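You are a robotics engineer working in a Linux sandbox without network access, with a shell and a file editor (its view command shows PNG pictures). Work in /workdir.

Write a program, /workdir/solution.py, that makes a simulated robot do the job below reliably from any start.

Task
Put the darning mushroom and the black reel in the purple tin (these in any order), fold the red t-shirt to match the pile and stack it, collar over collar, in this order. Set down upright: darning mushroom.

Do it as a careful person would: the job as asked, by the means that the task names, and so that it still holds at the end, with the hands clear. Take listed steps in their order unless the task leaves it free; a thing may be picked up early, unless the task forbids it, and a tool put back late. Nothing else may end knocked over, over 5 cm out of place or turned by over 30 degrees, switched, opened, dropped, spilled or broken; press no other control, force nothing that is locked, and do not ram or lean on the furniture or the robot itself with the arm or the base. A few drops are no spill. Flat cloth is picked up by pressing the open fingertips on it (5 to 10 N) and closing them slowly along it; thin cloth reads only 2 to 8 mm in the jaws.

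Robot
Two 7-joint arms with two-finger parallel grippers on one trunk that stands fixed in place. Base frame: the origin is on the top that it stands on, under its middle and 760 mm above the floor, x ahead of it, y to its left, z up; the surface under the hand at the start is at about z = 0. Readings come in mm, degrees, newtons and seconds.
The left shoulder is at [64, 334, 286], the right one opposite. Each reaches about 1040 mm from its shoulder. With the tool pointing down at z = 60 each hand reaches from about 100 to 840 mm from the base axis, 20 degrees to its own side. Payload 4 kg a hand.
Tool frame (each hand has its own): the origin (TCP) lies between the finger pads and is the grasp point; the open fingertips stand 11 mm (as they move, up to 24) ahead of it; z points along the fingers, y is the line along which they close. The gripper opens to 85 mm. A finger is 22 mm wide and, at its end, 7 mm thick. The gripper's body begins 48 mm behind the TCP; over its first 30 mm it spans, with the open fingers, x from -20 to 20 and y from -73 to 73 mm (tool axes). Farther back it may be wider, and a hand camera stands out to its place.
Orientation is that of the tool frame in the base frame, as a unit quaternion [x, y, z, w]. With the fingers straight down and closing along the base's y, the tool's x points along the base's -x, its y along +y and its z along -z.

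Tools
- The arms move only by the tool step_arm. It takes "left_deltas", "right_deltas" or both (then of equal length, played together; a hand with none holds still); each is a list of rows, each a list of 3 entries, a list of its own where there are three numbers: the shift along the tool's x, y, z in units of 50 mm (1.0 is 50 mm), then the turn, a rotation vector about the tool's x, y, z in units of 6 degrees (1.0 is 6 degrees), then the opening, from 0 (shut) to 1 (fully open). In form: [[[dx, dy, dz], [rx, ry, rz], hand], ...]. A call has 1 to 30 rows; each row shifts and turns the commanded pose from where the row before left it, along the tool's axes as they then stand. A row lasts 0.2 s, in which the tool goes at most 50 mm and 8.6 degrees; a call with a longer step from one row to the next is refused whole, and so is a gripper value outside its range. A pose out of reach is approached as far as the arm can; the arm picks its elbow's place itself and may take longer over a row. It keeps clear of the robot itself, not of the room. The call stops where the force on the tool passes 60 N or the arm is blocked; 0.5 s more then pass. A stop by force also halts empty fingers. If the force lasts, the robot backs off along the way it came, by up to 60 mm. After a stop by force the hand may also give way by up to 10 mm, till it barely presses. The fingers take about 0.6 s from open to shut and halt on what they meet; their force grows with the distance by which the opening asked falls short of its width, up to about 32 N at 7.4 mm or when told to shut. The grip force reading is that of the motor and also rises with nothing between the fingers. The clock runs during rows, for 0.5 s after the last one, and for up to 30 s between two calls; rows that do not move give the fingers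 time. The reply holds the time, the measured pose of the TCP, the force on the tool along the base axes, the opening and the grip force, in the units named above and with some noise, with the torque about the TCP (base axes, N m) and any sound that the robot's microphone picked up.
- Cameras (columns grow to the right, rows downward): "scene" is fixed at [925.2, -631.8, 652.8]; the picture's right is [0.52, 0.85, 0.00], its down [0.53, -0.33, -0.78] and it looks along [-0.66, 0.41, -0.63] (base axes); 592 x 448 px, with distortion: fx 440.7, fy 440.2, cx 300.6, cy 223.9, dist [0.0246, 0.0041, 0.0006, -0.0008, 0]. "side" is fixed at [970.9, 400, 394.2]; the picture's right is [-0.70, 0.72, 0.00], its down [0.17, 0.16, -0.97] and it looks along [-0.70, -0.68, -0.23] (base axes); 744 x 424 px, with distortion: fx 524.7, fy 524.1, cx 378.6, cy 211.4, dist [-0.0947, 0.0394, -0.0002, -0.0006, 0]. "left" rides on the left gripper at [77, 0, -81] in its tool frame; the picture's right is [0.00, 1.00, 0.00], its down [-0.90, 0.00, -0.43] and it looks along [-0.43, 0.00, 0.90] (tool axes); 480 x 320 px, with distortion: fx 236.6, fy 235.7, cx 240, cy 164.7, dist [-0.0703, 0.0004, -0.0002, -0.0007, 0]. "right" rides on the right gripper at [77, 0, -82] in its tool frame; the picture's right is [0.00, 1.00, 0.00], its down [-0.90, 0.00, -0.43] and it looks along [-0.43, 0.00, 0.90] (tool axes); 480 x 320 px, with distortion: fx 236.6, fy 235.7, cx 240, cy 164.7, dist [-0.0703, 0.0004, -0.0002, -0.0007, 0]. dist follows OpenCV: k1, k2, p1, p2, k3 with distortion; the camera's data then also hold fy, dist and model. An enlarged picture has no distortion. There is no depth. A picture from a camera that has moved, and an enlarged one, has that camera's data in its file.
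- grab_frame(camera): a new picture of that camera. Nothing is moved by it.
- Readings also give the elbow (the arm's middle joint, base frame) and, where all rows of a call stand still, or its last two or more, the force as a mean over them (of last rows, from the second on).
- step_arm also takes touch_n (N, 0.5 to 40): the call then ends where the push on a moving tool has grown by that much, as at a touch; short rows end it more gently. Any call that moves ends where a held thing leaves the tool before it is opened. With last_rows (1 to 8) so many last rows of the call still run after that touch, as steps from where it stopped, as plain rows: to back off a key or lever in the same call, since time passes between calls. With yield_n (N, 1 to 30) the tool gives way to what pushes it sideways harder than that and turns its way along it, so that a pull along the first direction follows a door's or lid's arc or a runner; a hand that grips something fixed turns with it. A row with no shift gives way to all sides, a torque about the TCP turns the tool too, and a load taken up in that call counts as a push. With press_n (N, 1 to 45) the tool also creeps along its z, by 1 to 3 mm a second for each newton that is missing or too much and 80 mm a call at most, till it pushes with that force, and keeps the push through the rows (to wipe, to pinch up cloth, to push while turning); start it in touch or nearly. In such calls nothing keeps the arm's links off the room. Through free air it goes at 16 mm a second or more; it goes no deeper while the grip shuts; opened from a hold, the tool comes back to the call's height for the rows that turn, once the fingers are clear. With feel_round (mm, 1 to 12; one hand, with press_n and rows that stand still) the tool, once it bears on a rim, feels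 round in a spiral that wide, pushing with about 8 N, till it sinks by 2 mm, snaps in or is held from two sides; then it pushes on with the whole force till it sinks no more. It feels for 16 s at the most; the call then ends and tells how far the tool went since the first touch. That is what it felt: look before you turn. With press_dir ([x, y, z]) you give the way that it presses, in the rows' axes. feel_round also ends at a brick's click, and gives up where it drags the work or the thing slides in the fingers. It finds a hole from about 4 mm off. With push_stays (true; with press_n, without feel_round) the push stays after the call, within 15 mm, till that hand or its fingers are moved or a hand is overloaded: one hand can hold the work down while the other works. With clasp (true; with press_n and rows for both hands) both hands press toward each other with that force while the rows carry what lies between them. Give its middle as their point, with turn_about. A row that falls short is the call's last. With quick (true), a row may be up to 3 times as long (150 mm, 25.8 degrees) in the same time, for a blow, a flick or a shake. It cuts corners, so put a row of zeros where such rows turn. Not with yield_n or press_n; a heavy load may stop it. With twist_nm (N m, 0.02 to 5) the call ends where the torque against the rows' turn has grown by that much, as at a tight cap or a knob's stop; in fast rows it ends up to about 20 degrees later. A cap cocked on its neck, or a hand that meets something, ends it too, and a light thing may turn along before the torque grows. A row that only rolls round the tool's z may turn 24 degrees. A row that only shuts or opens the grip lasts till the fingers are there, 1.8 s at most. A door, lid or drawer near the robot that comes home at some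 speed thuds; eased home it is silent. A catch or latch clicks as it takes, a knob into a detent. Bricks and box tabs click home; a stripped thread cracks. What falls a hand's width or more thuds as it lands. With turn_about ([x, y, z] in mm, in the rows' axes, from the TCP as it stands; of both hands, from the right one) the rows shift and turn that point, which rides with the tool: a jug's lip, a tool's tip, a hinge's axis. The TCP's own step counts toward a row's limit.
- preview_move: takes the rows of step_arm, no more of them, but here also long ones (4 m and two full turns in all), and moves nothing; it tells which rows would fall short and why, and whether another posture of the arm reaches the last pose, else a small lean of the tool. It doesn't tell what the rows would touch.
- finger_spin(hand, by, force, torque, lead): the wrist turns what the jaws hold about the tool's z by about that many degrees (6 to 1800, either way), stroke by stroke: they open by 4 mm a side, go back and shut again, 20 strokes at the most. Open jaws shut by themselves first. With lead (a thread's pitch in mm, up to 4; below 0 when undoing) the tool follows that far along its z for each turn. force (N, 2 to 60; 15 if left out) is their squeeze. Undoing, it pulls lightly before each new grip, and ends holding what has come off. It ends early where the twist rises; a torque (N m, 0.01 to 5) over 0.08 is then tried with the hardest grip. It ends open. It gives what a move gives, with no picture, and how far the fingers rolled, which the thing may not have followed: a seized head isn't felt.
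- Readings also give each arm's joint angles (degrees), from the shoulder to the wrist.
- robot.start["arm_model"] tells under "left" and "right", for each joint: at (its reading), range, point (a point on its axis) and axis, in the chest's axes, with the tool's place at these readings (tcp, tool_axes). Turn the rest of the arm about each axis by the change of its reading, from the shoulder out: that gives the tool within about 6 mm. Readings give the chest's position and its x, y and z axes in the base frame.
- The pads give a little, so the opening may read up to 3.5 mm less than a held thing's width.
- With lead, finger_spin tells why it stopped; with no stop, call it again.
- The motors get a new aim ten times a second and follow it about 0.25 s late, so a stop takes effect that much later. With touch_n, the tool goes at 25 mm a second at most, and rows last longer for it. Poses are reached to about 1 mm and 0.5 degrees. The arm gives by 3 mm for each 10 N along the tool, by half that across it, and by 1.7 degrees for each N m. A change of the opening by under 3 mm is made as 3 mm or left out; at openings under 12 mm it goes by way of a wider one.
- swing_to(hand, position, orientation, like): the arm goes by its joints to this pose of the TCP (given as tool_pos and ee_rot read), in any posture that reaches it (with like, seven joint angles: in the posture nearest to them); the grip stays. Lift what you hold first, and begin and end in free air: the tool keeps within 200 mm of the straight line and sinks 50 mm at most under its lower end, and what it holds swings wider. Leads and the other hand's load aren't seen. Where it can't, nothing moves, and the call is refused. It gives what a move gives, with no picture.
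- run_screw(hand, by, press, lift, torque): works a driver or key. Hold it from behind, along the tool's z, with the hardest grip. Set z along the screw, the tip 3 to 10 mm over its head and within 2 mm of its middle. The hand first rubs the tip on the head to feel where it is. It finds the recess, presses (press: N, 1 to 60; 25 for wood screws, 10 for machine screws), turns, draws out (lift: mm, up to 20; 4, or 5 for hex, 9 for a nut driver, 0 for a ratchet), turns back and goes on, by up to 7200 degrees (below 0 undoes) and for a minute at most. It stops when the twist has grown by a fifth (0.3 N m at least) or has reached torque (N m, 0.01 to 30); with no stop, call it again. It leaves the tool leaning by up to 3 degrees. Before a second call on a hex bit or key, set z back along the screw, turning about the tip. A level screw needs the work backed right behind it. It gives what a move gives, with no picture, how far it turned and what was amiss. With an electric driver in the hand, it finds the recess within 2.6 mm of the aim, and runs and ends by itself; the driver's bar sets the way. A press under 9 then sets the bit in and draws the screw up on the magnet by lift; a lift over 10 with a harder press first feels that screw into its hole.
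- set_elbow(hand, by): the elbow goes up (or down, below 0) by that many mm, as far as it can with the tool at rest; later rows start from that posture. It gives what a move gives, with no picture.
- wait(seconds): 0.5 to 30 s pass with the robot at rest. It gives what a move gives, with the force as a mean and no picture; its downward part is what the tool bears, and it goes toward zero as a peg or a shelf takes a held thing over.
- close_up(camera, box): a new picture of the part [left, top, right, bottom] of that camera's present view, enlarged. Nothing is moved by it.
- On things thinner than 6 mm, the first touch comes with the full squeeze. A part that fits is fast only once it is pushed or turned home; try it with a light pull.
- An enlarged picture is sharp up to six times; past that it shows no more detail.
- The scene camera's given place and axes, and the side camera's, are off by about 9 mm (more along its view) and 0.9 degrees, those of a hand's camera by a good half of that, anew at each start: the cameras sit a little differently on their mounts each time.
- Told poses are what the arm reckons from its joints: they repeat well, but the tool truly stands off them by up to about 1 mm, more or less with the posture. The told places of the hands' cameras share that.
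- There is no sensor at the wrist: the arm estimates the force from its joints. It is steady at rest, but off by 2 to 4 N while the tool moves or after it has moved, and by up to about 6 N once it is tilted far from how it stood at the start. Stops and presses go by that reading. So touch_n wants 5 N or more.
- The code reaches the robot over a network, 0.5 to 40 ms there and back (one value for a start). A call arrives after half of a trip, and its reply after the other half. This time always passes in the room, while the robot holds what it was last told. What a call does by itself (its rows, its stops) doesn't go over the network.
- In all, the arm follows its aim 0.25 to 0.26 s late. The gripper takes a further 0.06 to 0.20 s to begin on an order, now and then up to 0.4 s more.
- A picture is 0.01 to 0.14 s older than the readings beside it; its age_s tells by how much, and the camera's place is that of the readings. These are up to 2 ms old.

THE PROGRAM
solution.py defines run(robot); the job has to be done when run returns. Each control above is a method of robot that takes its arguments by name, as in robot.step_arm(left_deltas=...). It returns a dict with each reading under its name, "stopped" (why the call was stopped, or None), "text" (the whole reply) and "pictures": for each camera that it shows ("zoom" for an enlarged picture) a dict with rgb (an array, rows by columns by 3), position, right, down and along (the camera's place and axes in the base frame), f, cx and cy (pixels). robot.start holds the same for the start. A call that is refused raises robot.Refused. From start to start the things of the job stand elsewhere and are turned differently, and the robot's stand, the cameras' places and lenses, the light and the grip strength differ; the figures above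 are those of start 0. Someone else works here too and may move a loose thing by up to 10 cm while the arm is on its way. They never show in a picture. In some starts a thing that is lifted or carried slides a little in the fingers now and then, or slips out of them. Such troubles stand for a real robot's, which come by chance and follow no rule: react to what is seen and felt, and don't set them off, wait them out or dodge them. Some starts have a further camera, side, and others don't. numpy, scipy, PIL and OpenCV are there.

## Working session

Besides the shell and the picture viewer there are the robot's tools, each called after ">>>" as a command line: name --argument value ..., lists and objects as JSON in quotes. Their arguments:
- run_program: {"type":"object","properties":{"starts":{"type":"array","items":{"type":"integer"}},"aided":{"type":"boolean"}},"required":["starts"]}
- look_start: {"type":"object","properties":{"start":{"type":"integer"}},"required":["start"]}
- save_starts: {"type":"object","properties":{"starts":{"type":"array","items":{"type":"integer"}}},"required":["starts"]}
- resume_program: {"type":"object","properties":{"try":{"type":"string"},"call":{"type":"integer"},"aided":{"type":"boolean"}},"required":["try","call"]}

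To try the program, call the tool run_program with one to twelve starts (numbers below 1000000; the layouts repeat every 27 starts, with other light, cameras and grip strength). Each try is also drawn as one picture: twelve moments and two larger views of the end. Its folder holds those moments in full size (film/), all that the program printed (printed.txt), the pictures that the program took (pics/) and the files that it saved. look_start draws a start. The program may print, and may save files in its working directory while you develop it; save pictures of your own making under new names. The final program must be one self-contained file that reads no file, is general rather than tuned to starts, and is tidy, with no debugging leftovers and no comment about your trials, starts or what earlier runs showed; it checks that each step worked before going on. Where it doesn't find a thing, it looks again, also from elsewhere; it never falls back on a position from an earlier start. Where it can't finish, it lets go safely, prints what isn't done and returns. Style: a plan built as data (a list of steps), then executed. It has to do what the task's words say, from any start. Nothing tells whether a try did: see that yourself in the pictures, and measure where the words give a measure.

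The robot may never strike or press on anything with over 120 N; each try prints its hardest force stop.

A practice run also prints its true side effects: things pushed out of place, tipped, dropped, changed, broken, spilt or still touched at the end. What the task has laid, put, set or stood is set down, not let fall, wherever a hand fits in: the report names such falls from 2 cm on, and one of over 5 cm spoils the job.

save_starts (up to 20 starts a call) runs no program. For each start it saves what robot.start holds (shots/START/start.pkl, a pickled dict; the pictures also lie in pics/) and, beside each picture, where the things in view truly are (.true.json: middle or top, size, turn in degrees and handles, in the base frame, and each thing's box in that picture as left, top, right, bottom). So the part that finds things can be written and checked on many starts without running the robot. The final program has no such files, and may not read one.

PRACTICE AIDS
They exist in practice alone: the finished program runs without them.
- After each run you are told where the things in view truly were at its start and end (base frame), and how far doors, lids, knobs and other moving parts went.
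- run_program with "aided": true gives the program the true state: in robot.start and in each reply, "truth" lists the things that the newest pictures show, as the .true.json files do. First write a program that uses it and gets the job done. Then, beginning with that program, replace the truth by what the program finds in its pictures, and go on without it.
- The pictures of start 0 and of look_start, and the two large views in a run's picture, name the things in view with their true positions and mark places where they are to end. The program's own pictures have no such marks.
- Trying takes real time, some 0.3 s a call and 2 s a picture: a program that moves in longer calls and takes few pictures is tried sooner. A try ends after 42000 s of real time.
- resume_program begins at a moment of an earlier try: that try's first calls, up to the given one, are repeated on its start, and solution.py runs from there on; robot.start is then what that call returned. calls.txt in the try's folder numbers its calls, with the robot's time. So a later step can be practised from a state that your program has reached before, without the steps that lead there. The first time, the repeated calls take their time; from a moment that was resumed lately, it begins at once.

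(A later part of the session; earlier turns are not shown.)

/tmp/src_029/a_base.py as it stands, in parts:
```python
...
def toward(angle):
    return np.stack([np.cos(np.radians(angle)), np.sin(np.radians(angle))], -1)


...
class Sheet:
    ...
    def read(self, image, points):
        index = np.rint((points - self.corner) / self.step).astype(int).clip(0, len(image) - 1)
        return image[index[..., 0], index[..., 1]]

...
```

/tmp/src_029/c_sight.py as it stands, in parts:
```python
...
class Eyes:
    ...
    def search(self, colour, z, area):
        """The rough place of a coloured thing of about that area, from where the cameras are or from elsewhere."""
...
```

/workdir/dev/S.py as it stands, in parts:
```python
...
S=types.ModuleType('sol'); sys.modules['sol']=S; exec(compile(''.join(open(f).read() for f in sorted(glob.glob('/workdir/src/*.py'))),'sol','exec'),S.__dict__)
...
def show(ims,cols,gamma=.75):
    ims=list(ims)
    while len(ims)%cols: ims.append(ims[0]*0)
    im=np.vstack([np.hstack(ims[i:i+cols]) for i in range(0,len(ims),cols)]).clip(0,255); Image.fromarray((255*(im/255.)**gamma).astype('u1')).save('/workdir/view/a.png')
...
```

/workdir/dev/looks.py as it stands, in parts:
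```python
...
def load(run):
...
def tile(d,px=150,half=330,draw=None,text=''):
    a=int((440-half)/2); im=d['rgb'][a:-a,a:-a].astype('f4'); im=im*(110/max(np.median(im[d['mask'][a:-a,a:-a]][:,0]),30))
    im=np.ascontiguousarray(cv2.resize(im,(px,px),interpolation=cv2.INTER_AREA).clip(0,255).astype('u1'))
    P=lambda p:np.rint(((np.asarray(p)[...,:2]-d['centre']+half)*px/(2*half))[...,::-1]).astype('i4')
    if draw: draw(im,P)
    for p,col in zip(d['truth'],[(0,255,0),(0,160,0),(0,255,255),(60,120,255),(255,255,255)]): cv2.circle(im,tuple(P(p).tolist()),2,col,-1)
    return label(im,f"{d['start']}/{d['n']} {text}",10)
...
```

```bash
cd /workdir; python3 dev/story.py 029 | fold -w 220; grep -H VERDICT runs/029_*/log.txt | sed 's/runs.029_start//; s/.log.txt:VERDICT//' ; cat dev/looks.py | head -30
```

```text
2161: |24 c5s |31 c2 |44 L4 B c15 |58 L1 c23 |71 L3 c29 |84 L0 B no(r1,e30.0) c10 |96 L0 B no(r2,e14.7) c14 |110 L1 c10 |123 L0 B no(r3,e13.6) c11 |137 L0 B no(r4,e13.2) c32 |151 L0 F c12 |165 L2 c5 |178 L4 F c3 |192 L2 
c4s |199 c2 |209 L5 c19
2166: |24 c5s |30 c5 |40 L2 c6 |51 L6 B c5 |62 L1 c3 |72 L0 B OK(r0,e9.0) <side1> |77 c2 |87 <side-1> |89 c3 |99 <halve> |100 c2 |112 <stack> |115 c7 |125 c4 |135 ###_all_steps_are_done
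2169: |24 c5s |32 c10 |43 L1 c22 |56 L0 B no(r1,e5.6) c11 |68 L1 c4 |81 L0 B no(r2,e8.4) c12 |92 L2 c5 |105 L0 B no(r3,e6.8) c8 |116 L1 c4 |129 L0 B no(r4,e6.8) c11 |140 L0 B OK(r4,e6.7) <side1> |145 c10 |155 c0s |164 c0
s |173 <side-1> |177 c0s |183 c0s |189 <halve> |191 c6 |203 <stack> |206 c6 |216 ###_all_steps_are_done
2170: |24 c4s |31 c1 |41 L5 B! c14 |52 L2 c14 |65 L0 B no(r1,e11.8) c18 |79 L0 F c13 |93 L0 B no(r2,e16.6) c11 |105 L1 c3 |118 L0 B no(r3,e9.1) c4 |129 L1 c3 |142 L0 B OK(r3,e9.1) <side1> |147 c2 |157 <side-1> |160 c3 |1
71 <halve> |172 c2 |185 <stack> |188 c10 |198 ###_all_steps_are_done
2171: |24 c5s |30 c3 |40 L4 B c15 x c16 x c16 x c17 x c17 x c2s |47 c2 |57 L4 B c11 |71 L0 F c17 |83 L1 c17 |95 L3 F c9 |109 L8 B c21 |123 L0 B no(r1,e7.6) c26 |137 L0 B no(r2,e8.0) c10 |149 L1 c2 |162 L0 B no(r3,e8.0) c
7 |176 L1 c2 |189 c6 |199 L1 c4s
2173: |24 c6s |30 c6 |41 L1 c26 |54 L0 B no(r1,e6.8) c15 |68 L1 c4 |81 L0 B no(r2,e7.9) c18 |95 L1 c4 |108 L0 B OK(r2,e8.0) <side1> |113 c6 |123 <side-1> |127 c1s |134 <halve> |135 c6 |147 <stack> |150 c9 |160 ###_all_st
eps_are_done
2174: |24 c5s |31 c8 #s_now_the_measured_one #_is_nowhere_to_be_seen #_is_nowhere_to_be_seen #_is_nowhere_to_be_seen #_is_nowhere_to_be_seen #_is_nowhere_to_be_seen #_is_nowhere_to_be_seen #_is_nowhere_to_be_seen #_the_s
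hirt_on_the_pile
2177: |24 c6s |30 c7 |41 L1 c21 |53 L3 B c17 |64 L2 c4 |77 L0 F c22 |89 L0 F c22 |100 L0 F c15 |111 L3 c4 |124 L0 B no(r1,e7.0) c15 |138 L1 c4 |151 L0 B no(r2,e5.7) c8 |162 L9 F c4 |173 L9 F c5s |181 c8 |191 L5 B c15
2178: |24 c4s |31 c5 |43 L4 B c14 |54 L1 c7 |67 L0 B no(r1,e10.3) c14 |79 L1 c5 |92 L8 B c20 |106 L0 B no(r2,e5.8) c21 |120 L1 c7 |133 L0 B no(r3,e10.4) c19 |147 L1 c6 |160 L0 B no(r4,e6.0) c8 |174 L4 c10 |187 c2s |194 c
3 |205 c5 |215 L8 B c15 |229 L0 B OK(r4,e5.7) <side1> |234 c9
2181: |24 c5s |30 c2 |40 L5 F! c1 |54 L2 c4 |67 L0 F c16 |78 L1 c16 |91 L0 F c8 |105 L0 B no(r1,e12.7) c10 |119 L1 c3 |132 L0 B no(r2,e9.0) c4 |146 L1 c3 |159 L0 B no(r3,e9.0) c1 |170 c0 |180 c4s |186 c3 |196 L5 c20 |206
 L7 B c14 |217 L1 c3 |230 L0 B no(r4,e9.1) c3
2182: |24 c5s |31 c7 |41 L4 B c16 |55 L2 c17 |66 L0 F c13 |80 L0 B no(r1,e16.5) c8 |92 L1 c3 |105 L0 B no(r2,e8.7) c7 |119 L1 c3 |132 L0 B OK(r2,e8.5) <side1> |137 c1 |147 <side-1> |150 c3 |160 <halve> |161 c2 |173 <stac
k> |176 c9 |186 ###_all_steps_are_done
2185: |24 c4s |30 c8 |41 L4 B c32 |53 L1 c7 |66 L0 B OK(r0,e7.7) <side1> |71 c13 |81 <side-1> |85 c3s |92 <halve> |93 #ed_shirt_is_not_square |96 c4s |103 c6 |113 L4 F c29 |127 L0 F c18 |141 L1 c23 |154 L0 F c21 |168 L1 
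c24 |181 L0 F c23 |193 L1 c23 |206 L0 F c25 |220 L1 c24 |233 L0 B OK(r0,e7.1) <side1> |238 c12
2161 False doubts 1 rough 1.08 (mean 1.7 p96 14 ridges 0.22) side 14.1 end 30.0 least 7.9
2161 False doubts 2 rough 1.36 (mean 1.5 p96 11 ridges 0.33) side 4.8 end 14.7 least 7.9
2161 False doubts 3 rough 1.20 (mean 1.7 p96 16 ridges 0.24) side 0.4 end 13.6 least 7.9
2161 False doubts 4 rough 2.31 (mean 3.1 p96 30 ridges 0.19) side 0.5 end 13.2 least 7.9
2166 True doubts 0 rough 0.52 (mean 0.7 p96 3 ridges 0.13) side 2.0 end 9.0 least 6.8
2169 False doubts 1 rough 1.41 (mean 1.0 p96 7 ridges 0.34) side 1.6 end 5.6 least 5.7
2169 False doubts 2 rough 1.27 (mean 0.8 p96 9 ridges 0.30) side 0.2 end 8.4 least 5.7
2169 False doubts 3 rough 1.28 (mean 1.1 p96 10 ridges 0.31) side 1.7 end 6.8 least 5.7
2169 False doubts 4 rough 1.29 (mean 2.6 p96 13 ridges 0.30) side 1.0 end 6.8 least 5.7
2169 True doubts 4 rough 0.82 (mean 0.9 p96 5 ridges 0.20) side 0.1 end 6.7 least 5.7
2170 False doubts 1 rough 1.67 (mean 1.3 p96 6 ridges 0.40) side 2.5 end 11.8 least 7.1
2170 False doubts 2 rough 1.19 (mean 1.9 p96 15 ridges 0.29) side 21.5 end 16.6 least 7.1
2170 False doubts 3 rough 1.41 (mean 1.7 p96 11 ridges 0.34) side 2.5 end 9.1 least 7.1
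2170 True doubts 3 rough 1.07 (mean 0.6 p96 5 ridges 0.26) side 1.7 end 9.1 least 7.1
2171 False doubts 1 rough 1.34 (mean 1.8 p96 17 ridges 0.03) side 2.4 end 7.6 least 7.1
2171 False doubts 2 rough 1.45 (mean 2.0 p96 19 ridges 0.04) side 1.9 end 8.0 least 7.1
2171 False doubts 3 rough 1.37 (mean 1.9 p96 18 ridges 0.04) side 0.9 end 8.0 least 7.1
2173 False doubts 1 rough 1.21 (mean 1.6 p96 16 ridges 0.25) side 3.9 end 6.8 least 6.8
2173 False doubts 2 rough 1.85 (mean 3.7 p96 19 ridges 0.35) side 0.6 end 7.9 least 6.8
2173 True doubts 2 rough 0.99 (mean 1.3 p96 7 ridges 0.24) side 0.5 end 8.0 least 6.8
2177 False doubts 1 rough 1.47 (mean 1.4 p96 9 ridges 0.35) side 0.1 end 7.0 least 5.2
2177 False doubts 2 rough 1.45 (mean 1.4 p96 9 ridges 0.35) side 0.1 end 5.7 least 5.2
2178 False doubts 1 rough 1.78 (mean 2.2 p96 23 ridges 0.15) side 0.2 end 10.3 least 5.8
2178 False doubts 2 rough 1.49 (mean 1.8 p96 19 ridges 0.20) side 0.1 end 5.8 least 5.8
2178 False doubts 3 rough 2.31 (mean 3.0 p96 30 ridges 0.15) side 0.2 end 10.4 least 5.8
2178 False doubts 4 rough 1.60 (mean 3.2 p96 17 ridges 0.26) side 0.1 end 6.0 least 5.8
2178 True doubts 4 rough 1.15 (mean 2.2 p96 15 ridges 0.13) side 0.1 end 5.7 least 5.8
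2181 False doubts 1 rough 1.65 (mean 2.5 p96 13 ridges 0.40) side 1.0 end 12.7 least 6.8
2181 False doubts 2 rough 1.28 (mean 1.9 p96 17 ridges 0.25) side 1.2 end 9.0 least 6.8
2181 False doubts 3 rough 1.26 (mean 2.0 p96 16 ridges 0.19) side 1.3 end 9.0 least 6.8
2181 False doubts 4 rough 1.47 (mean 2.3 p96 19 ridges 0.17) side 2.4 end 9.1 least 6.8
2182 False doubts 1 rough 1.32 (mean 1.4 p96 9 ridges 0.32) side 7.7 end 16.5 least 6.9
2182 False doubts 2 rough 1.02 (mean 0.8 p96 5 ridges 0.24) side 0.8 end 8.7 least 6.9
2182 True doubts 2 rough 1.07 (mean 0.7 p96 5 ridges 0.26) side 0.7 end 8.5 least 6.9
2185 True doubts 0 rough 0.48 (mean 0.7 p96 3 ridges 0.12) side 0.2 end 7.7 least 4.8
2185 True doubts 0 rough 0.28 (mean 0.4 p96 3 ridges 0.07) side 0.1 end 7.1 least 4.8
# looks.py RUN -> builds dev/looks_RUN.pkl: list of dict(start,file,rgb,mask,truth,centre)
import sys; sys.path.insert(0,'/workdir/dev')
from S import *
def truth(v):
    for t in v.p.get('truth') or []:
        if t['name']=='red t-shirt' and 'own_corners' in t: return np.array(t['own_corners']+[t['neck']],float)
def load(run):
    fn=f'/workdir/dev/looks_{run}.pkl'
    if os.path.exists(fn): return pickle.load(open(fn,'rb'))
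    L=[]
    for r in sorted(glob.glob(f'/workdir/runs/{run}_start*'),key=lambda r:int(r.split('start')[1])):
        last=None
        for n in sorted(glob.glob(r+'/p*_look_*.note')):
            o=pickle.load(open(n,'rb'))['outline']; v=view(n[:-5]+'.pkl'); T=truth(v)
            if T is None or (last is not None and np.abs(T-last).max()<6): continue
            last=T; c=(o.min(0)+o.max(0))/2; sh=S.Sheet(c,440,2.); m,_=S.silhouette([v],sh,5,S.is_red)
            L.append(dict(start=int(r.split('start')[1]),n=int(os.path.basename(n)[1:4]),file=n[:-5]+'.pkl',rgb=v.from_above(sh,5)[0].clip(0,255).astype('u1'),mask=m,truth=T,centre=c))
    pickle.dump(L,open(fn,'wb')); return L
def tile(d,px=150,half=330,draw=None,text=''):
    a=int((440-half)/2); im=d['rgb'][a:-a,a:-a].astype('f4'); im=im*(110/max(np.median(im[d['mask'][a:-a,a:-a]][:,0]),30))
    im=np.ascontiguousarray(cv2.resize(im,(px,px),interpolation=cv2.INTER_AREA).clip(0,255).astype('u1'))
    P=lambda p:np.rint(((np.asarray(p)[...,:2]-d['centre']+half)*px/(2*half))[...,::-1]).astype('i4')
    if draw: draw(im,P)
    for p,col in zip(d['truth'],[(0,255,0),(0,160,0),(0,255,255),(60,120,255),(255,255,255)]): cv2.circle(im,tuple(P(p).tolist()),2,col,-1)
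    return label(im,f"{d['start']}/{d['n']} {text}",10)
if __name__=='__main__':
    L=load(sys.argv[1]); print(len(L)); st=[int(s) for s in sys.argv[2].split(',')] if len(sys.argv)>2 else None
    show([tile(d) for d in L if st is None or d['start'] in st],13,.8)
```

```bash
cd /workdir; cat > /tmp/l1.py <<'EOF'
import sys; sys.path.insert(0,'/workdir/dev')
from looks import *
import re
L=load('029'); st=[int(s) for s in sys.argv[1].split(',')]; px=int(os.environ.get('PX',200)); C=int(os.environ.get('C',8)); ims=[]
for s in st:
    log=open(f'/workdir/runs/029_start{s}/log.txt').read().split('LOOK p')
    row=[]
    for d in L:
        if d['start']!=s or d['n']<int(os.environ.get('N0',38)) or d['n']>int(os.environ.get('N1',999)): continue
        part=[p for p in log if p.startswith('%03d'%d['n'])][0]; ch=re.findall(r'CHOSE cost.*',part)
        def draw(im,P):
            if ch:
                for h,a,i,b in re.findall(r'(left|right) (\[.*?\]) in (-?\d+) -> (\[.*?\])',ch[-1]):
                    a=np.array(eval(a),float); cv2.line(im,tuple(P(a).tolist()),tuple(P(a-40*S.toward(int(i))).tolist()),(255,255,0) if h=='left' else (255,0,255),1)
        m=re.search(r'LIE \((\d+)',part); v=re.search(r'rough (\S+)',part)
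        row.append(tile(d,px,320,draw,(('L'+m[1]) if m else '')+(' r'+v[1] if v else '')))
    while len(row)%C: row.append(row[0]*0)
    ims+=row
show(ims,C,.8)
EOF
python3 /tmp/l1.py 2161,2169,2170
```

```text
(no output)
```

View /workdir/view/a.png

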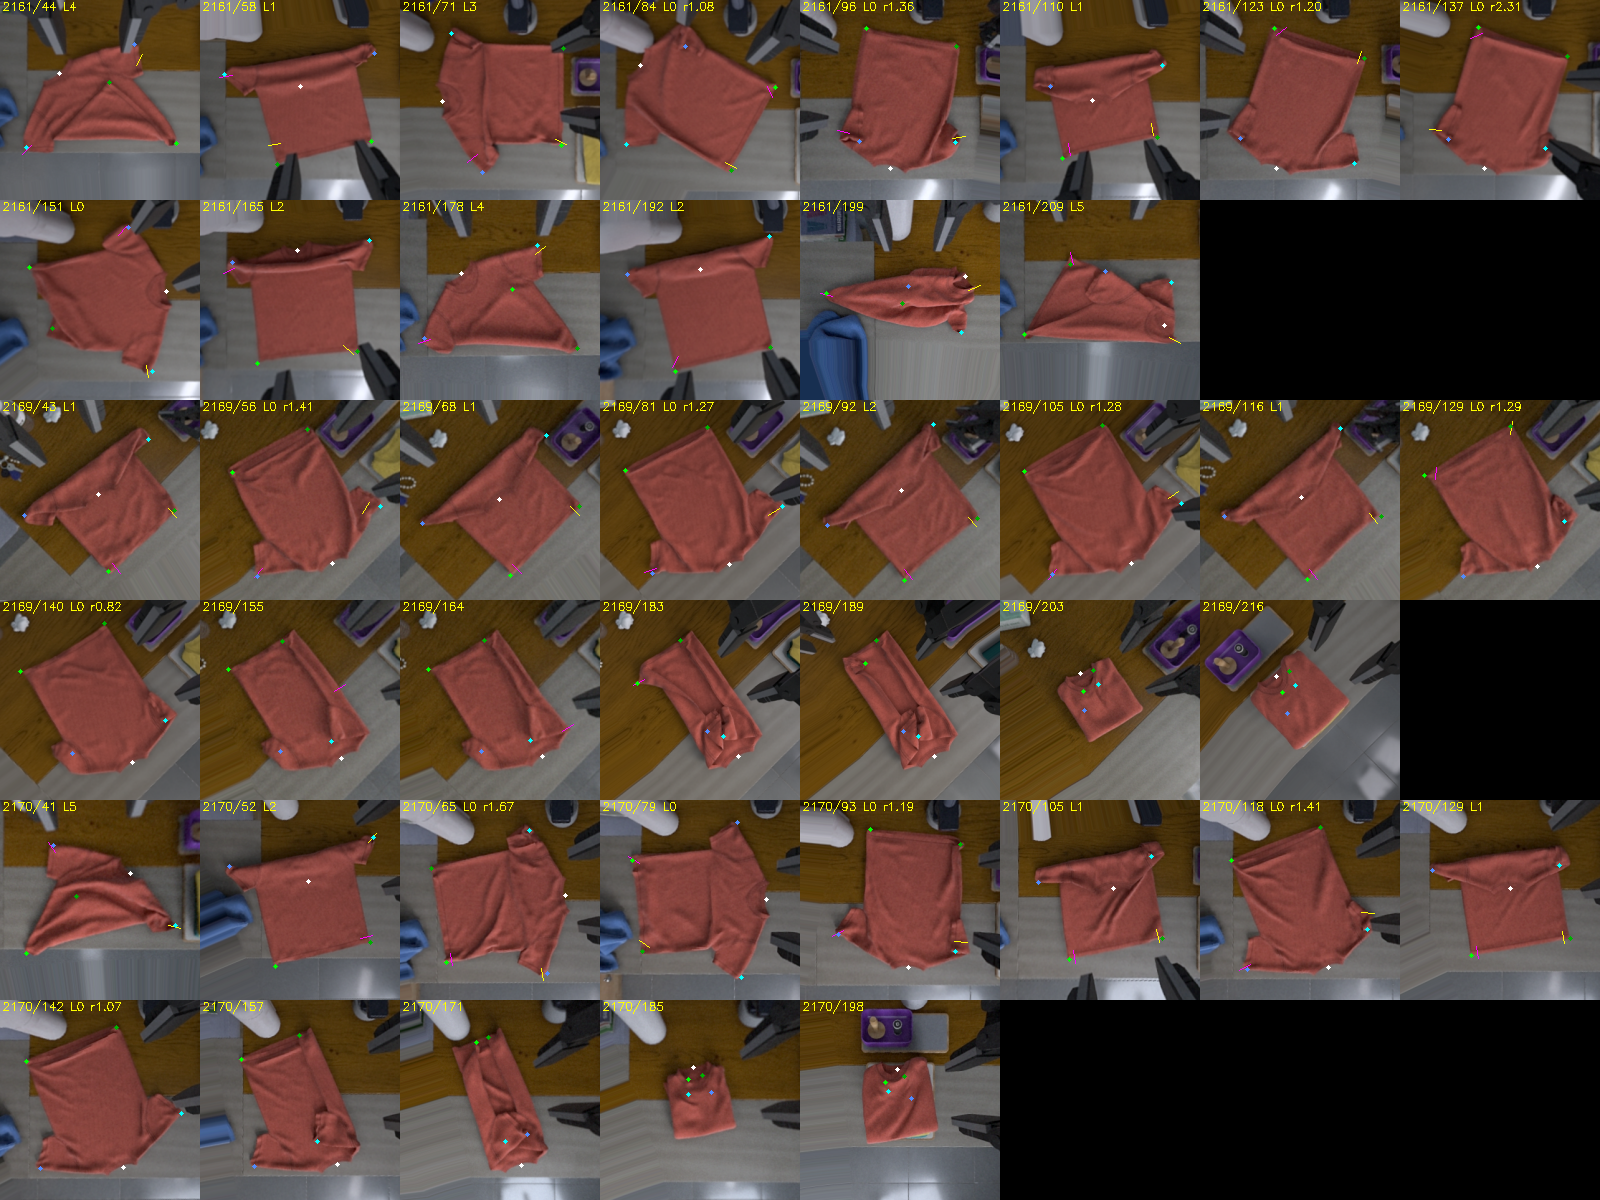

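```bash
cd /workdir; wc -l src/*.py; cat src/a_base.py src/b_arms.py
```

```text
   118 src/a_base.py
   382 src/b_arms.py
   270 src/c_sight.py
   153 src/d_shirt.py
   229 src/e_tin.py
    71 src/f_desk.py
   368 src/g_cloth.py
   288 src/h_spread.py
   205 src/i_fold.py
    76 src/j_job.py
  2160 total
"""Put the darning mushroom and the black reel in the purple tin, then fold the red t-shirt onto the pile.

Lengths are in mm and angles in degrees, in the robot's base frame. A hand's pose is the vector
(x, y, z, yaw, tilt_x, tilt_y, opening): the place of its shut fingertips, the heading of its camera
side, and the lean of its fingers from straight down.
"""
import itertools
import re
from contextlib import suppress
from dataclasses import dataclass, replace
from functools import partial

import cv2
import numpy as np
from scipy import ndimage, optimize
from scipy.spatial.transform import Rotation

HANDS = ("left", "right")
YAW, TILT, GAP = 3, slice(4, 6), 6
OPEN = 85.0


class Trouble(Exception):
    """A step did not go as planned."""


class Shortfall(Trouble):
    """An arm did not get to where it was sent."""


class Untidy(Trouble):
    """The shirt does not lie as a step needs it or should have left it."""


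# ---------------------------------------------------------------- geometry

def wrap(angle, period=360):
    return (angle + period / 2) % period - period / 2


def norm(v):
    return np.linalg.norm(v, axis=-1)


def unit(v):
    v = np.asarray(v, float)
    return v / np.maximum(norm(v), 1e-9)[..., None]


def dot(a, b):
    return np.sum(a * b, axis=-1)


def heading(v):
    return np.degrees(np.arctan2(v[..., 1], v[..., 0]))


def toward(angle):
    return np.stack([np.cos(np.radians(angle)), np.sin(np.radians(angle))], -1)


def left_of(v):
    return np.stack([-v[..., 1], v[..., 0]], -1)


def over(value, scale):
    """A penalty that is zero up to 0 and reaches one at the scale."""
    return (np.maximum(value, 0) / scale) ** 2


@dataclass
class Frame:
    """A place and a direction on the table; origin and axis may also be arrays of many."""
    origin: np.ndarray
    axis: np.ndarray

    def at(self, along, across=0.0):
        return self.origin + along * self.axis + across * left_of(self.axis)

    def turned(self, vector):
        return vector[0] * self.axis + vector[1] * left_of(self.axis)

    def local(self, points):
        offset = points - self.origin
        return np.stack([dot(offset, self.axis), dot(offset, left_of(self.axis))], -1)


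class Sheet:
    """A square raster on a level plane, with rows along x and columns along y."""

    def __init__(self, centre, half, step):
        self.corner, self.step = np.asarray(centre[:2], float) - half, step
        ticks = np.arange(0, 2 * half + step, step)
        self.points = self.corner + np.stack(np.meshgrid(ticks, ticks, indexing="ij"), -1)

    def read(self, image, points):
        index = np.rint((points - self.corner) / self.step).astype(int).clip(0, len(image) - 1)
        return image[index[..., 0], index[..., 1]]

    def fill(self, polygon):
        image = np.zeros(self.points.shape[:2], np.uint8)
        corners = (np.asarray(polygon) - self.corner)[:, ::-1] / self.step
        return cv2.fillPoly(image, [np.rint(corners * 16).astype(np.int32)], 1, shift=4) > 0

    def distance(self, mask):
        """Distance from the mask, negative inside it."""
        def depth(m):
            return cv2.distanceTransform(m.astype(np.uint8), cv2.DIST_L2, 5).clip(0, 1e4)
        return (depth(~mask) - depth(mask) + np.where(mask, 0.5, -0.5)) * self.step

    def outline(self, mask):
        contours = cv2.findContours(mask.astype(np.uint8), cv2.RETR_EXTERNAL, cv2.CHAIN_APPROX_NONE)[0]
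        return self.corner + self.step * max(contours, key=len)[:, 0, ::-1]

    def area(self, mask):
        return mask.sum() * self.step ** 2


# ---------------------------------------------------------------- the arms

UPPER_ARM, FOREARM, WRIST_TO_TCP, FINGERTIP = 421.0, 314.0, 310.0, 24.0
HAND_BALLS = np.array([
    (0, 0, 5, 16), (0, 0, -28, 26), (0, 42, -60, 28), (0, -42, -60, 28), (0, 0, -100, 42), (80, 0, -92, 25),
    (-50, 0, -112, 20), (56, 26, -152, 26), (56, -26, -152, 26), (0, 0, -155, 46), (0, 0, -210, 46),
    (0, 0, -260, 50), (0, 0, -310, 58)], float)
FOREARM_BALLS = np.array([(0.22, 52), (0.48, 58), (0.74, 68), (1.0, 80)])
UPPER_BALLS = np.array([(0.0, 60), (0.27, 60), (0.52, 66), (0.76, 72)])
RADII = np.r_[HAND_BALLS[:, 3], FOREARM_BALLS[:, 1], UPPER_BALLS[:, 1]]
TILT_CHANGES = np.array([t for t in itertools.product(np.arange(-77.0, 78, 7), repeat=2) if np.hypot(*t) < 80])
FEASIBLE, TRANSIT_HEIGHT, CLUTTER_HEIGHT, GIVE = 6.0, 180.0, 70.0, 0.3


def other_hand(hand):
    return HANDS[hand == "left"]


def tool_axes(yaw, tilts):
    tilts = np.atleast_2d(tilts)
    lean = Rotation.from_rotvec(np.c_[tilts[:, 1], -tilts[:, 0], np.zeros(len(tilts))], degrees=True)
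    c, s = toward(yaw)
    return lean.as_matrix() @ np.array([[c, s, 0], [s, -c, 0], [0, 0, -1]])


def axes_of(pose):
    return tool_axes(pose[YAW], pose[TILT])[0]


def tcp_of(pose):
    return pose[:3] - FINGERTIP * axes_of(pose)[:, 2]


def finger_length(gap):
    """How far the fingertips stand ahead of the TCP at this opening."""
    return FINGERTIP - 57 * (1 - np.sqrt(1 - ((gap / 2 - 5) / 57) ** 2))


def lean_of(pose):
    """How far the fingers lean about their closing line."""
    return pose[TILT] @ toward(pose[YAW])


def moved(pose, by=(0.0, 0.0), up=0.0, gap=None):
    return np.r_[pose[:2] + by, pose[2] + up, pose[3:6], pose[GAP] if gap is None else gap]


@dataclass
class Aim:
    """Where a hand has to be; the planner picks a tilt near the liked one, out of `tilts` if these are given."""
    point: np.ndarray
    yaw: float
    gap: float = 0.0
    liked: tuple = (0.0, 0.0)
    tilts: np.ndarray = None
    extra: np.ndarray = 0.0

    def choices(self):
        return self.liked + TILT_CHANGES if self.tilts is None else np.atleast_2d(self.tilts)

    def leans(self):
        return self.choices() @ toward(self.yaw)

    def steadied(self, pose, weight):
        """The aim with a cost for leaning otherwise than in this pose, and a smaller one for pitching."""
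        pitches = self.choices() @ toward(self.yaw + 90)
        return replace(self, extra=self.extra + weight * ((self.leans() - lean_of(pose)) ** 2 + pitches ** 2 / 4))

    def pose(self, index):
        point = self.point if self.point.ndim == 1 else self.point[index]
        return np.r_[point, self.yaw, self.choices()[index], self.gap]


class Planner:
    """Rates and chooses hand poses by the reach of the arms and by the room around them."""

    def __init__(self, start):
        self.shoulder = {}
        for hand in HANDS:
            joints = np.array(start["arm_model"][hand]["point"]) + start["chest position"]
            self.shoulder[hand] = np.r_[joints[0, :2], joints[1, 2]]
        self.columns = [(s[:2], 50.0, s[2] + 50) for s in self.shoulder.values()]
        self.columns += [(np.zeros(2), 60.0, 135.0), (np.zeros(2), 25.0, 1500.0)]
        self.heights = lambda points: CLUTTER_HEIGHT
        self.radii, self.levels = np.arange(10.0, 1300, 10), np.arange(0.0, 601, 50)
        radial = np.c_[np.arange(-45.0, 71, 5), np.zeros(24)]
        spots = np.stack(np.meshgrid(self.radii, [0.0], self.levels, indexing="ij"), -1)[:, 0, :, None]
        strain = self.posture(np.r_[0, 0, self.shoulder["left"][2]], spots, tool_axes(0, radial), 0)[0]
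        self.reach_table = (strain + (radial[:, 0] / 50) ** 2).min(-1)

    @staticmethod
    def posture(shoulder, point, axes, yaw):
        """Strain, elbow and wrist of an arm that holds its elbow up."""
        fingers = axes[..., 2]
        wrist = point - (FINGERTIP + WRIST_TO_TCP) * fingers
        span = wrist - shoulder
        length, radius = norm(span), norm(span[..., :2])
        out = unit(span * [1, 1, 0])
        reach = length.clip(120, UPPER_ARM + FOREARM - 1)
        rise = np.arctan2(span[..., 2], radius) + np.arccos(
            (UPPER_ARM ** 2 + reach ** 2 - FOREARM ** 2) / (2 * UPPER_ARM * reach))
        elbow = shoulder + UPPER_ARM * (np.cos(rise)[..., None] * out + np.sin(rise)[..., None] * [0, 0, 1])
        forearm = unit(wrist - elbow)
        hinge = unit(np.cross(forearm, fingers))
        bend = np.degrees(np.arccos(dot(forearm, fingers).clip(-1, 1)))
        swing = np.degrees(np.arccos(dot(hinge, np.cross([0, 0, 1], out)).clip(-1, 1)))
        roll = np.degrees(np.arctan2(dot(axes[..., 0], hinge), dot(axes[..., 0], np.cross(fingers, hinge))))
        turn = yaw - heading(span)
        roll = np.abs(turn + wrap(roll - turn))
        strain = (over(length - 680, 22) + over(length - 716, 4) + over(305 - length, 25) + over(200 - radius, 80)
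                  + over(bend - 100, 8) + over(30 - bend, 12) + over(swing - 50, 25) + over(roll - 140, 13))
        return strain, elbow, wrist

    def joints(self, hand, pose):
        """Rough joint angles of the posture in which the planner expects an arm to hold this pose."""
        shoulder, axes, sign = self.shoulder[hand], axes_of(pose), -1 if hand == "left" else 1
        _, elbow, wrist = self.posture(shoulder, pose[:3], axes, pose[YAW])
        links = unit([(0, 0, 1), elbow - shoulder, wrist - elbow, axes[:, 2]])
        lift, elbow_bend, wrist_bend = np.degrees(np.arccos(dot(links[1:], links[:-1])))
        plane, lift = heading(wrist - shoulder), lift * np.sign((elbow - shoulder)[:2] @ (wrist - shoulder)[:2])
        return [sign * plane, lift, 0, elbow_bend, 0, wrist_bend, sign * np.clip(pose[YAW] - plane, -170, 170)]

    def reach(self, hand, points, z):
        """A quick rating of many places for one hand, whose arm has to pass the pole and the other arm's foot."""
        shoulder, column = self.shoulder[hand][:2], self.reach_table[:, np.abs(self.levels - z).argmin()]
        span = points - shoulder
        nearest = shoulder + span * (dot(-shoulder, span) / dot(span, span)).clip(0, 1)[..., None]
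        return (np.interp(norm(span), self.radii, column) + over(125 - norm(nearest), 25)
                + over(260 - norm(points - self.shoulder[other_hand(hand)][:2]), 50))

    def reach_of_either(self, points):
        return np.minimum(*(self.reach(hand, points, 0) for hand in HANDS))

    def reach_of_both(self, left, right, z=0):
        """A quick rating of many pairs of places, which also keeps the arms from crossing."""
        from_left, from_right = (unit((left + right) / 2 - self.shoulder[hand][:2]) for hand in HANDS)
        crossing = np.abs(wrap(heading(left - right) - heading(from_right - from_left)))
        return self.reach("left", left, z) + self.reach("right", right, z) + over(crossing - 35, 28)

    def bearing(self, hand, point):
        return heading(np.asarray(point)[:2] - self.shoulder[hand][:2])

    def options(self, hand, aim):
        """For each tilt that an aim leaves to choose, the balls that make up the arm and the cost."""
        tilts = aim.choices()
        axes, shoulder = tool_axes(aim.yaw, tilts), self.shoulder[hand]
        cost, elbow, wrist = self.posture(shoulder, aim.point, axes, aim.yaw)
        balls = np.concatenate([
            aim.point[..., None, :] + (HAND_BALLS[:, :3] - [0, 0, FINGERTIP]) @ axes.transpose(0, 2, 1),
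            wrist[:, None] + FOREARM_BALLS[:, :1] * (elbow - wrist)[:, None],
            shoulder + UPPER_BALLS[:, :1] * (elbow - shoulder)[:, None]], 1)
        for centre, radius, top in self.columns:
            part = slice(-len(UPPER_BALLS) if np.allclose(centre, shoulder[:2]) else None)
            room = np.hypot((norm(balls[:, part, :2] - centre) - radius).clip(0), (balls[:, part, 2] - top).clip(0))
            cost = cost + over(30 - (room - RADII[part]).min(1), 10)
        part = slice(2, len(HAND_BALLS) + 2)
        cost = cost + over(10 - (balls[:, part, 2] - RADII[part] - self.heights(balls[:, part, :2])).min(1), 6)
        return balls, cost + aim.extra + (norm(tilts - aim.liked) / 50) ** 2 + over(norm(tilts) - 78, 3)

    @staticmethod
    def clash(balls, others, margin=42):
        squares = dot(balls, balls)[..., None] + dot(others, others) - 2 * balls @ others.T
        room = np.sqrt(squares.clip(0)) - RADII[:, None] - RADII
        return over(margin - room.min((1, 2)), margin / 3.2)

    def balls(self, hand, pose):
        return self.options(hand, Aim(pose[:3], pose[YAW], tilts=pose[TILT]))[0][0]

    def fit(self, aims, standing=None):
        """Poses for the aimed hands and their cost, with any other hand standing where it is."""
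        options = {hand: self.options(hand, aim) for hand, aim in aims.items()}
        pick = {hand: cost.argmin() for hand, (_, cost) in options.items()}
        balls = {hand: self.balls(hand, pose) for hand, pose in (standing or {}).items() if hand not in aims}
        balls.update({hand: options[hand][0][pick[hand]] for hand in aims})
        clash = self.clash(balls["left"][None], balls["right"])[0] if len(balls) == 2 else 0.0
        for weight in (0.03, 0.2, 1.0) if clash > 0.05 else ():
            for hand, (shapes, cost) in options.items():
                clashes = self.clash(shapes, balls[other_hand(hand)])
                pick[hand] = (cost + weight * clashes).argmin()
                balls[hand], clash = shapes[pick[hand]], clashes[pick[hand]]
        poses = {hand: aim.pose(pick[hand]) for hand, aim in aims.items()}
        return poses, clash + sum(options[hand][1][pick[hand]] for hand in aims)

    def raised(self, hand, pose):
        """The pose lifted into free air."""
        if pose[2] >= TRANSIT_HEIGHT:
            return pose
        return self.fit({hand: Aim(np.r_[pose[:2], TRANSIT_HEIGHT], pose[YAW], pose[GAP], pose[TILT])})[0][hand]

    def ease(self, start, waypoints):
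        """The way with poses put in whose tilts keep the arms in reach and apart."""
        way = []
        for end in waypoints:
            change = {hand: pose - start[hand] for hand, pose in end.items()}
            count = 2 + int(max(max(norm(d[:3]) / 110, abs(d[YAW]) / 45) for d in change.values()))
            for share in np.arange(1, count) / count:
                midway = {hand: start[hand] + share * d for hand, d in change.items()}
                way.append(self.fit({h: Aim(p[:3], p[YAW], p[GAP], p[TILT]) for h, p in midway.items()}, start)[0])
            way.append(end)
            start = {**start, **end}
        return way

    def rests(self, hand, gap):
        """Raised poses ahead of a hand's own shoulder."""
        return [self.fit({hand: Aim(np.r_[self.shoulder[hand][:2] + radius * toward(angle), 420], angle, gap)})[0][hand]
                for angle in np.arange(-45.0, 46, 15) for radius in (380, 500)]

    def aside(self, hand, pose, others, sight=None):
        """The nearest pose that keeps a hand from the other arm's poses and from a camera's lines of sight."""
        poses = [self.raised(hand, pose)] + self.rests(hand, pose[GAP])
        balls = np.array([self.balls(hand, rest) for rest in poses])
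        cost = norm(np.array(poses)[:, :3] - pose[:3]) / 500
        cost += 4 * np.max([self.clash(balls, self.balls(other_hand(hand), other), 80) for other in others], 0)
        if sight is not None:
            room = norm(balls[:, :, None] - sight) - RADII[:, None]
            cost += over(35 - room.min((1, 2)), 20)
        return poses[cost.argmin()]

    def routes(self, start, goal):
        """Lists of (hand, pose) that take the hands to the goal one at a time, those with most room first."""
        def crowding(legs):
            poses, worst = dict(start), 0.0
            for hand, pose in legs:
                other = self.balls(other_hand(hand), poses[other_hand(hand)])
                sweep = np.array([self.balls(hand, midway) for midway in np.linspace(poses[hand], pose, 6)[1:]])
                worst, poses[hand] = max(worst, self.clash(sweep, other).max()), pose
            return worst + 2 * len(legs)

        routes = [[(hand, goal[hand]) for hand in order] for order in itertools.permutations(goal)]
        for hand in goal:
            other = other_hand(hand)
            rests = self.rests(other, start[other][GAP])
            rest = self.aside(other, rests[len(rests) // 2], [start[hand], goal[hand]])
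            routes.append([(other, rest), (hand, goal[hand]), (other, goal.get(other, start[other]))])
        return sorted(routes, key=crowding)


class Arms:
    """Moves the hands through poses and tells when they do not get there."""

    def __init__(self, robot, planner):
        self.robot, self.planner, self.reply = robot, planner, robot.start
        self.pose = {}
        self.accept_measured()

    def measured(self, hand, near_yaw=None):
        axes = Rotation.from_quat(self.reply[hand + "_ee_rot"]).as_matrix()
        point = self.reply[hand + "_tool_pos"] + FINGERTIP * axes[:, 2]
        tilt = unit(axes[:2, 2]) * np.degrees(np.arccos(np.clip(-axes[2, 2], -1, 1)))
        yaw = -heading(axes[:, 0] @ tool_axes(0, tilt)[0])
        near_yaw = self.planner.bearing(hand, point) if near_yaw is None else near_yaw
        return np.r_[point, near_yaw + wrap(yaw - near_yaw), tilt, self.gap(hand)]

    def accept_measured(self):
        for hand in HANDS:
            old = self.pose.get(hand)
            pose = self.measured(hand, None if old is None else old[YAW])
            self.pose[hand] = pose if old is None else moved(pose, gap=old[GAP])

    def gap(self, hand):
        return float(self.reply[hand + "_finger_gap"])

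    def force(self, hand):
        return np.array(self.reply[hand + "_ft_force"], float)

    def now(self, hand):
        return moved(self.measured(hand, self.pose[hand][YAW]), gap=self.pose[hand][GAP])

    def commanded(self, hand):
        """The pose last sent, or the measured one if the hand is farther off than its load explains."""
        shift, turn = self.row(self.pose[hand], self.now(hand))
        astray = max(norm(shift), 1.5 * norm(turn)) > 2.5 + 0.4 * norm(self.force(hand))
        return self.now(hand) if astray else self.pose[hand]

    @staticmethod
    def row(before, after):
        axes = axes_of(before)
        return ((tcp_of(after) - tcp_of(before)) @ axes,
                Rotation.from_matrix(axes.T @ axes_of(after)).as_rotvec(degrees=True))

    def travel(self, goal, later=(), sight=None):
        """Goes through free air; a hand with no goal makes room for this and the later poses of the other."""
        if len(goal) == 1:
            (hand, pose), = goal.items()
            idle = other_hand(hand)
            rest = self.planner.aside(idle, self.pose[idle], [pose] + [poses[hand] for poses in later], sight)
            goal = goal if np.allclose(rest, self.pose[idle]) else {**goal, idle: rest}
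        low = {hand: self.planner.raised(hand, self.pose[hand]) for hand in HANDS if self.pose[hand][2] < 140}
        if low:
            with suppress(Shortfall):
                self.move(low)
        for legs in self.planner.routes(self.pose, {hand: self.planner.raised(hand, goal[hand]) for hand in goal}):
            if all(self.swing(hand, pose) or self.slide(hand, pose) for hand, pose in legs):
                break
        else:
            raise Shortfall("there is no free way for the arms")
        if not all(np.allclose(pose, self.pose[hand]) for hand, pose in goal.items()):
            self.move(goal)

    def swing(self, hand, pose):
        """Takes a hand to a pose by its joints; tells whether the arm found a way."""
        try:
            self.reply = self.robot.swing_to(
                hand=hand, position=tcp_of(pose).tolist(), like=list(map(float, self.planner.joints(hand, pose))),
                orientation=Rotation.from_matrix(axes_of(pose)).as_quat().tolist())
        except self.robot.Refused:
            return False
        self.pose[hand] = moved(pose, gap=self.pose[hand][GAP])
        if self.reply["stopped"]:
            self.accept_measured()
            raise Trouble(self.reply["stopped"])
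        return True

    def slide(self, hand, pose):
        """Takes a hand to a pose in a straight line, if nothing of the robot is in the way; tells whether it did."""
        way = self.planner.ease(self.pose, [{hand: pose}])
        return self.can_follow(way) and self.move(*way)

    def can_follow(self, waypoints):
        """Whether the arms, as they now stand, would get through these waypoints with a slight shortfall at most."""
        track = [waypoints[k] for k in np.unique(np.linspace(0, len(waypoints) - 1, 30).round().astype(int))]
        try:
            text = self.robot.preview_move(**self.deltas(track, limited=False))["text"]
        except self.robot.Refused:
            return True
        shortfalls = re.findall(r"row ([\d, ]+)\(.*?short by ([\d.]+) mm and ([\d.]+) degrees", text)
        return all(rows.count(",") < 3 and float(mm) < 12 and float(degrees) < 10 for rows, mm, degrees in shortfalls)

    def carry(self, waypoints, step=40.0):
        self.move(*self.planner.ease(self.pose, waypoints), step=step)

    def come_down(self, poses):
        """Lowers the hands slowly to these poses, or till they bear on something."""
        if not self.move(poses, step=5, touch_n=10) and len(poses) > 1:
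            for hand in [hand for hand in poses if self.force(hand)[2] < 6]:
                self.move({hand: poses[hand]}, step=5, touch_n=10)

    def shift(self, hands, by=(0.0, 0.0), up=0.0, gap=None, **options):
        return self.move({hand: moved(self.pose[hand], by, up, gap) for hand in hands}, **options)

    def rows(self, start, end, step, least):
        """Poses from start to end, so close together that each is one row."""
        count = least
        while True:
            leg = [{h: start[h] + (end[h] - start[h]) * k / count for h in start} for k in range(count + 1)]
            steps = [self.row(a[h], b[h]) for a, b in zip(leg, leg[1:]) for h in start]
            excess = max(max(norm(shift) / step, norm(turn) / 8.2) for shift, turn in steps)
            if excess <= 1:
                return leg[1:]
            count = max(count + 1, int(count * excess))

    def move(self, *waypoints, step=46.0, rows=1, **options):
        """Runs through waypoints ({hand: pose}); returns False if a touch that was asked for ended it."""
        hands = [hand for hand in HANDS if any(hand in waypoint for waypoint in waypoints)]
        track = [{hand: self.pose[hand] for hand in hands}]
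        for waypoint in waypoints:
            track += self.rows(track[-1], {**track[-1], **waypoint}, step, rows)
        for part in np.array_split(np.array(track[1:]), -(-(len(track) - 1) // 30)):
            self.reply = self.robot.step_arm(**self.deltas(part), **options)
            self.pose.update(part[-1])
            if self.reply["stopped"]:
                self.accept_measured()
                if "touch_n" in options:
                    return False
                raise Trouble(self.reply["stopped"])
            if max(norm(self.now(hand)[:3] - self.pose[hand][:3]) for hand in hands) > 25:
                self.accept_measured()
                raise Shortfall("a hand did not reach its pose")
        return True

    def deltas(self, track, limited=True):
        """The rows of a call that leads through these poses."""
        deltas = {}
        for hand in track[0]:
            poses = [self.commanded(hand)] + [poses[hand] for poses in track]
            deltas[hand + "_deltas"] = [
                [list(shift / max(50.0, limited * norm(shift) * 1.004)),
                 list(turn / max(6.0, limited * norm(turn) / 1.425)), float(np.clip(after[GAP] / OPEN, 0, 1))]
                for (shift, turn), after in zip(map(self.row, poses, poses[1:]), poses[1:])]
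        return deltas
```

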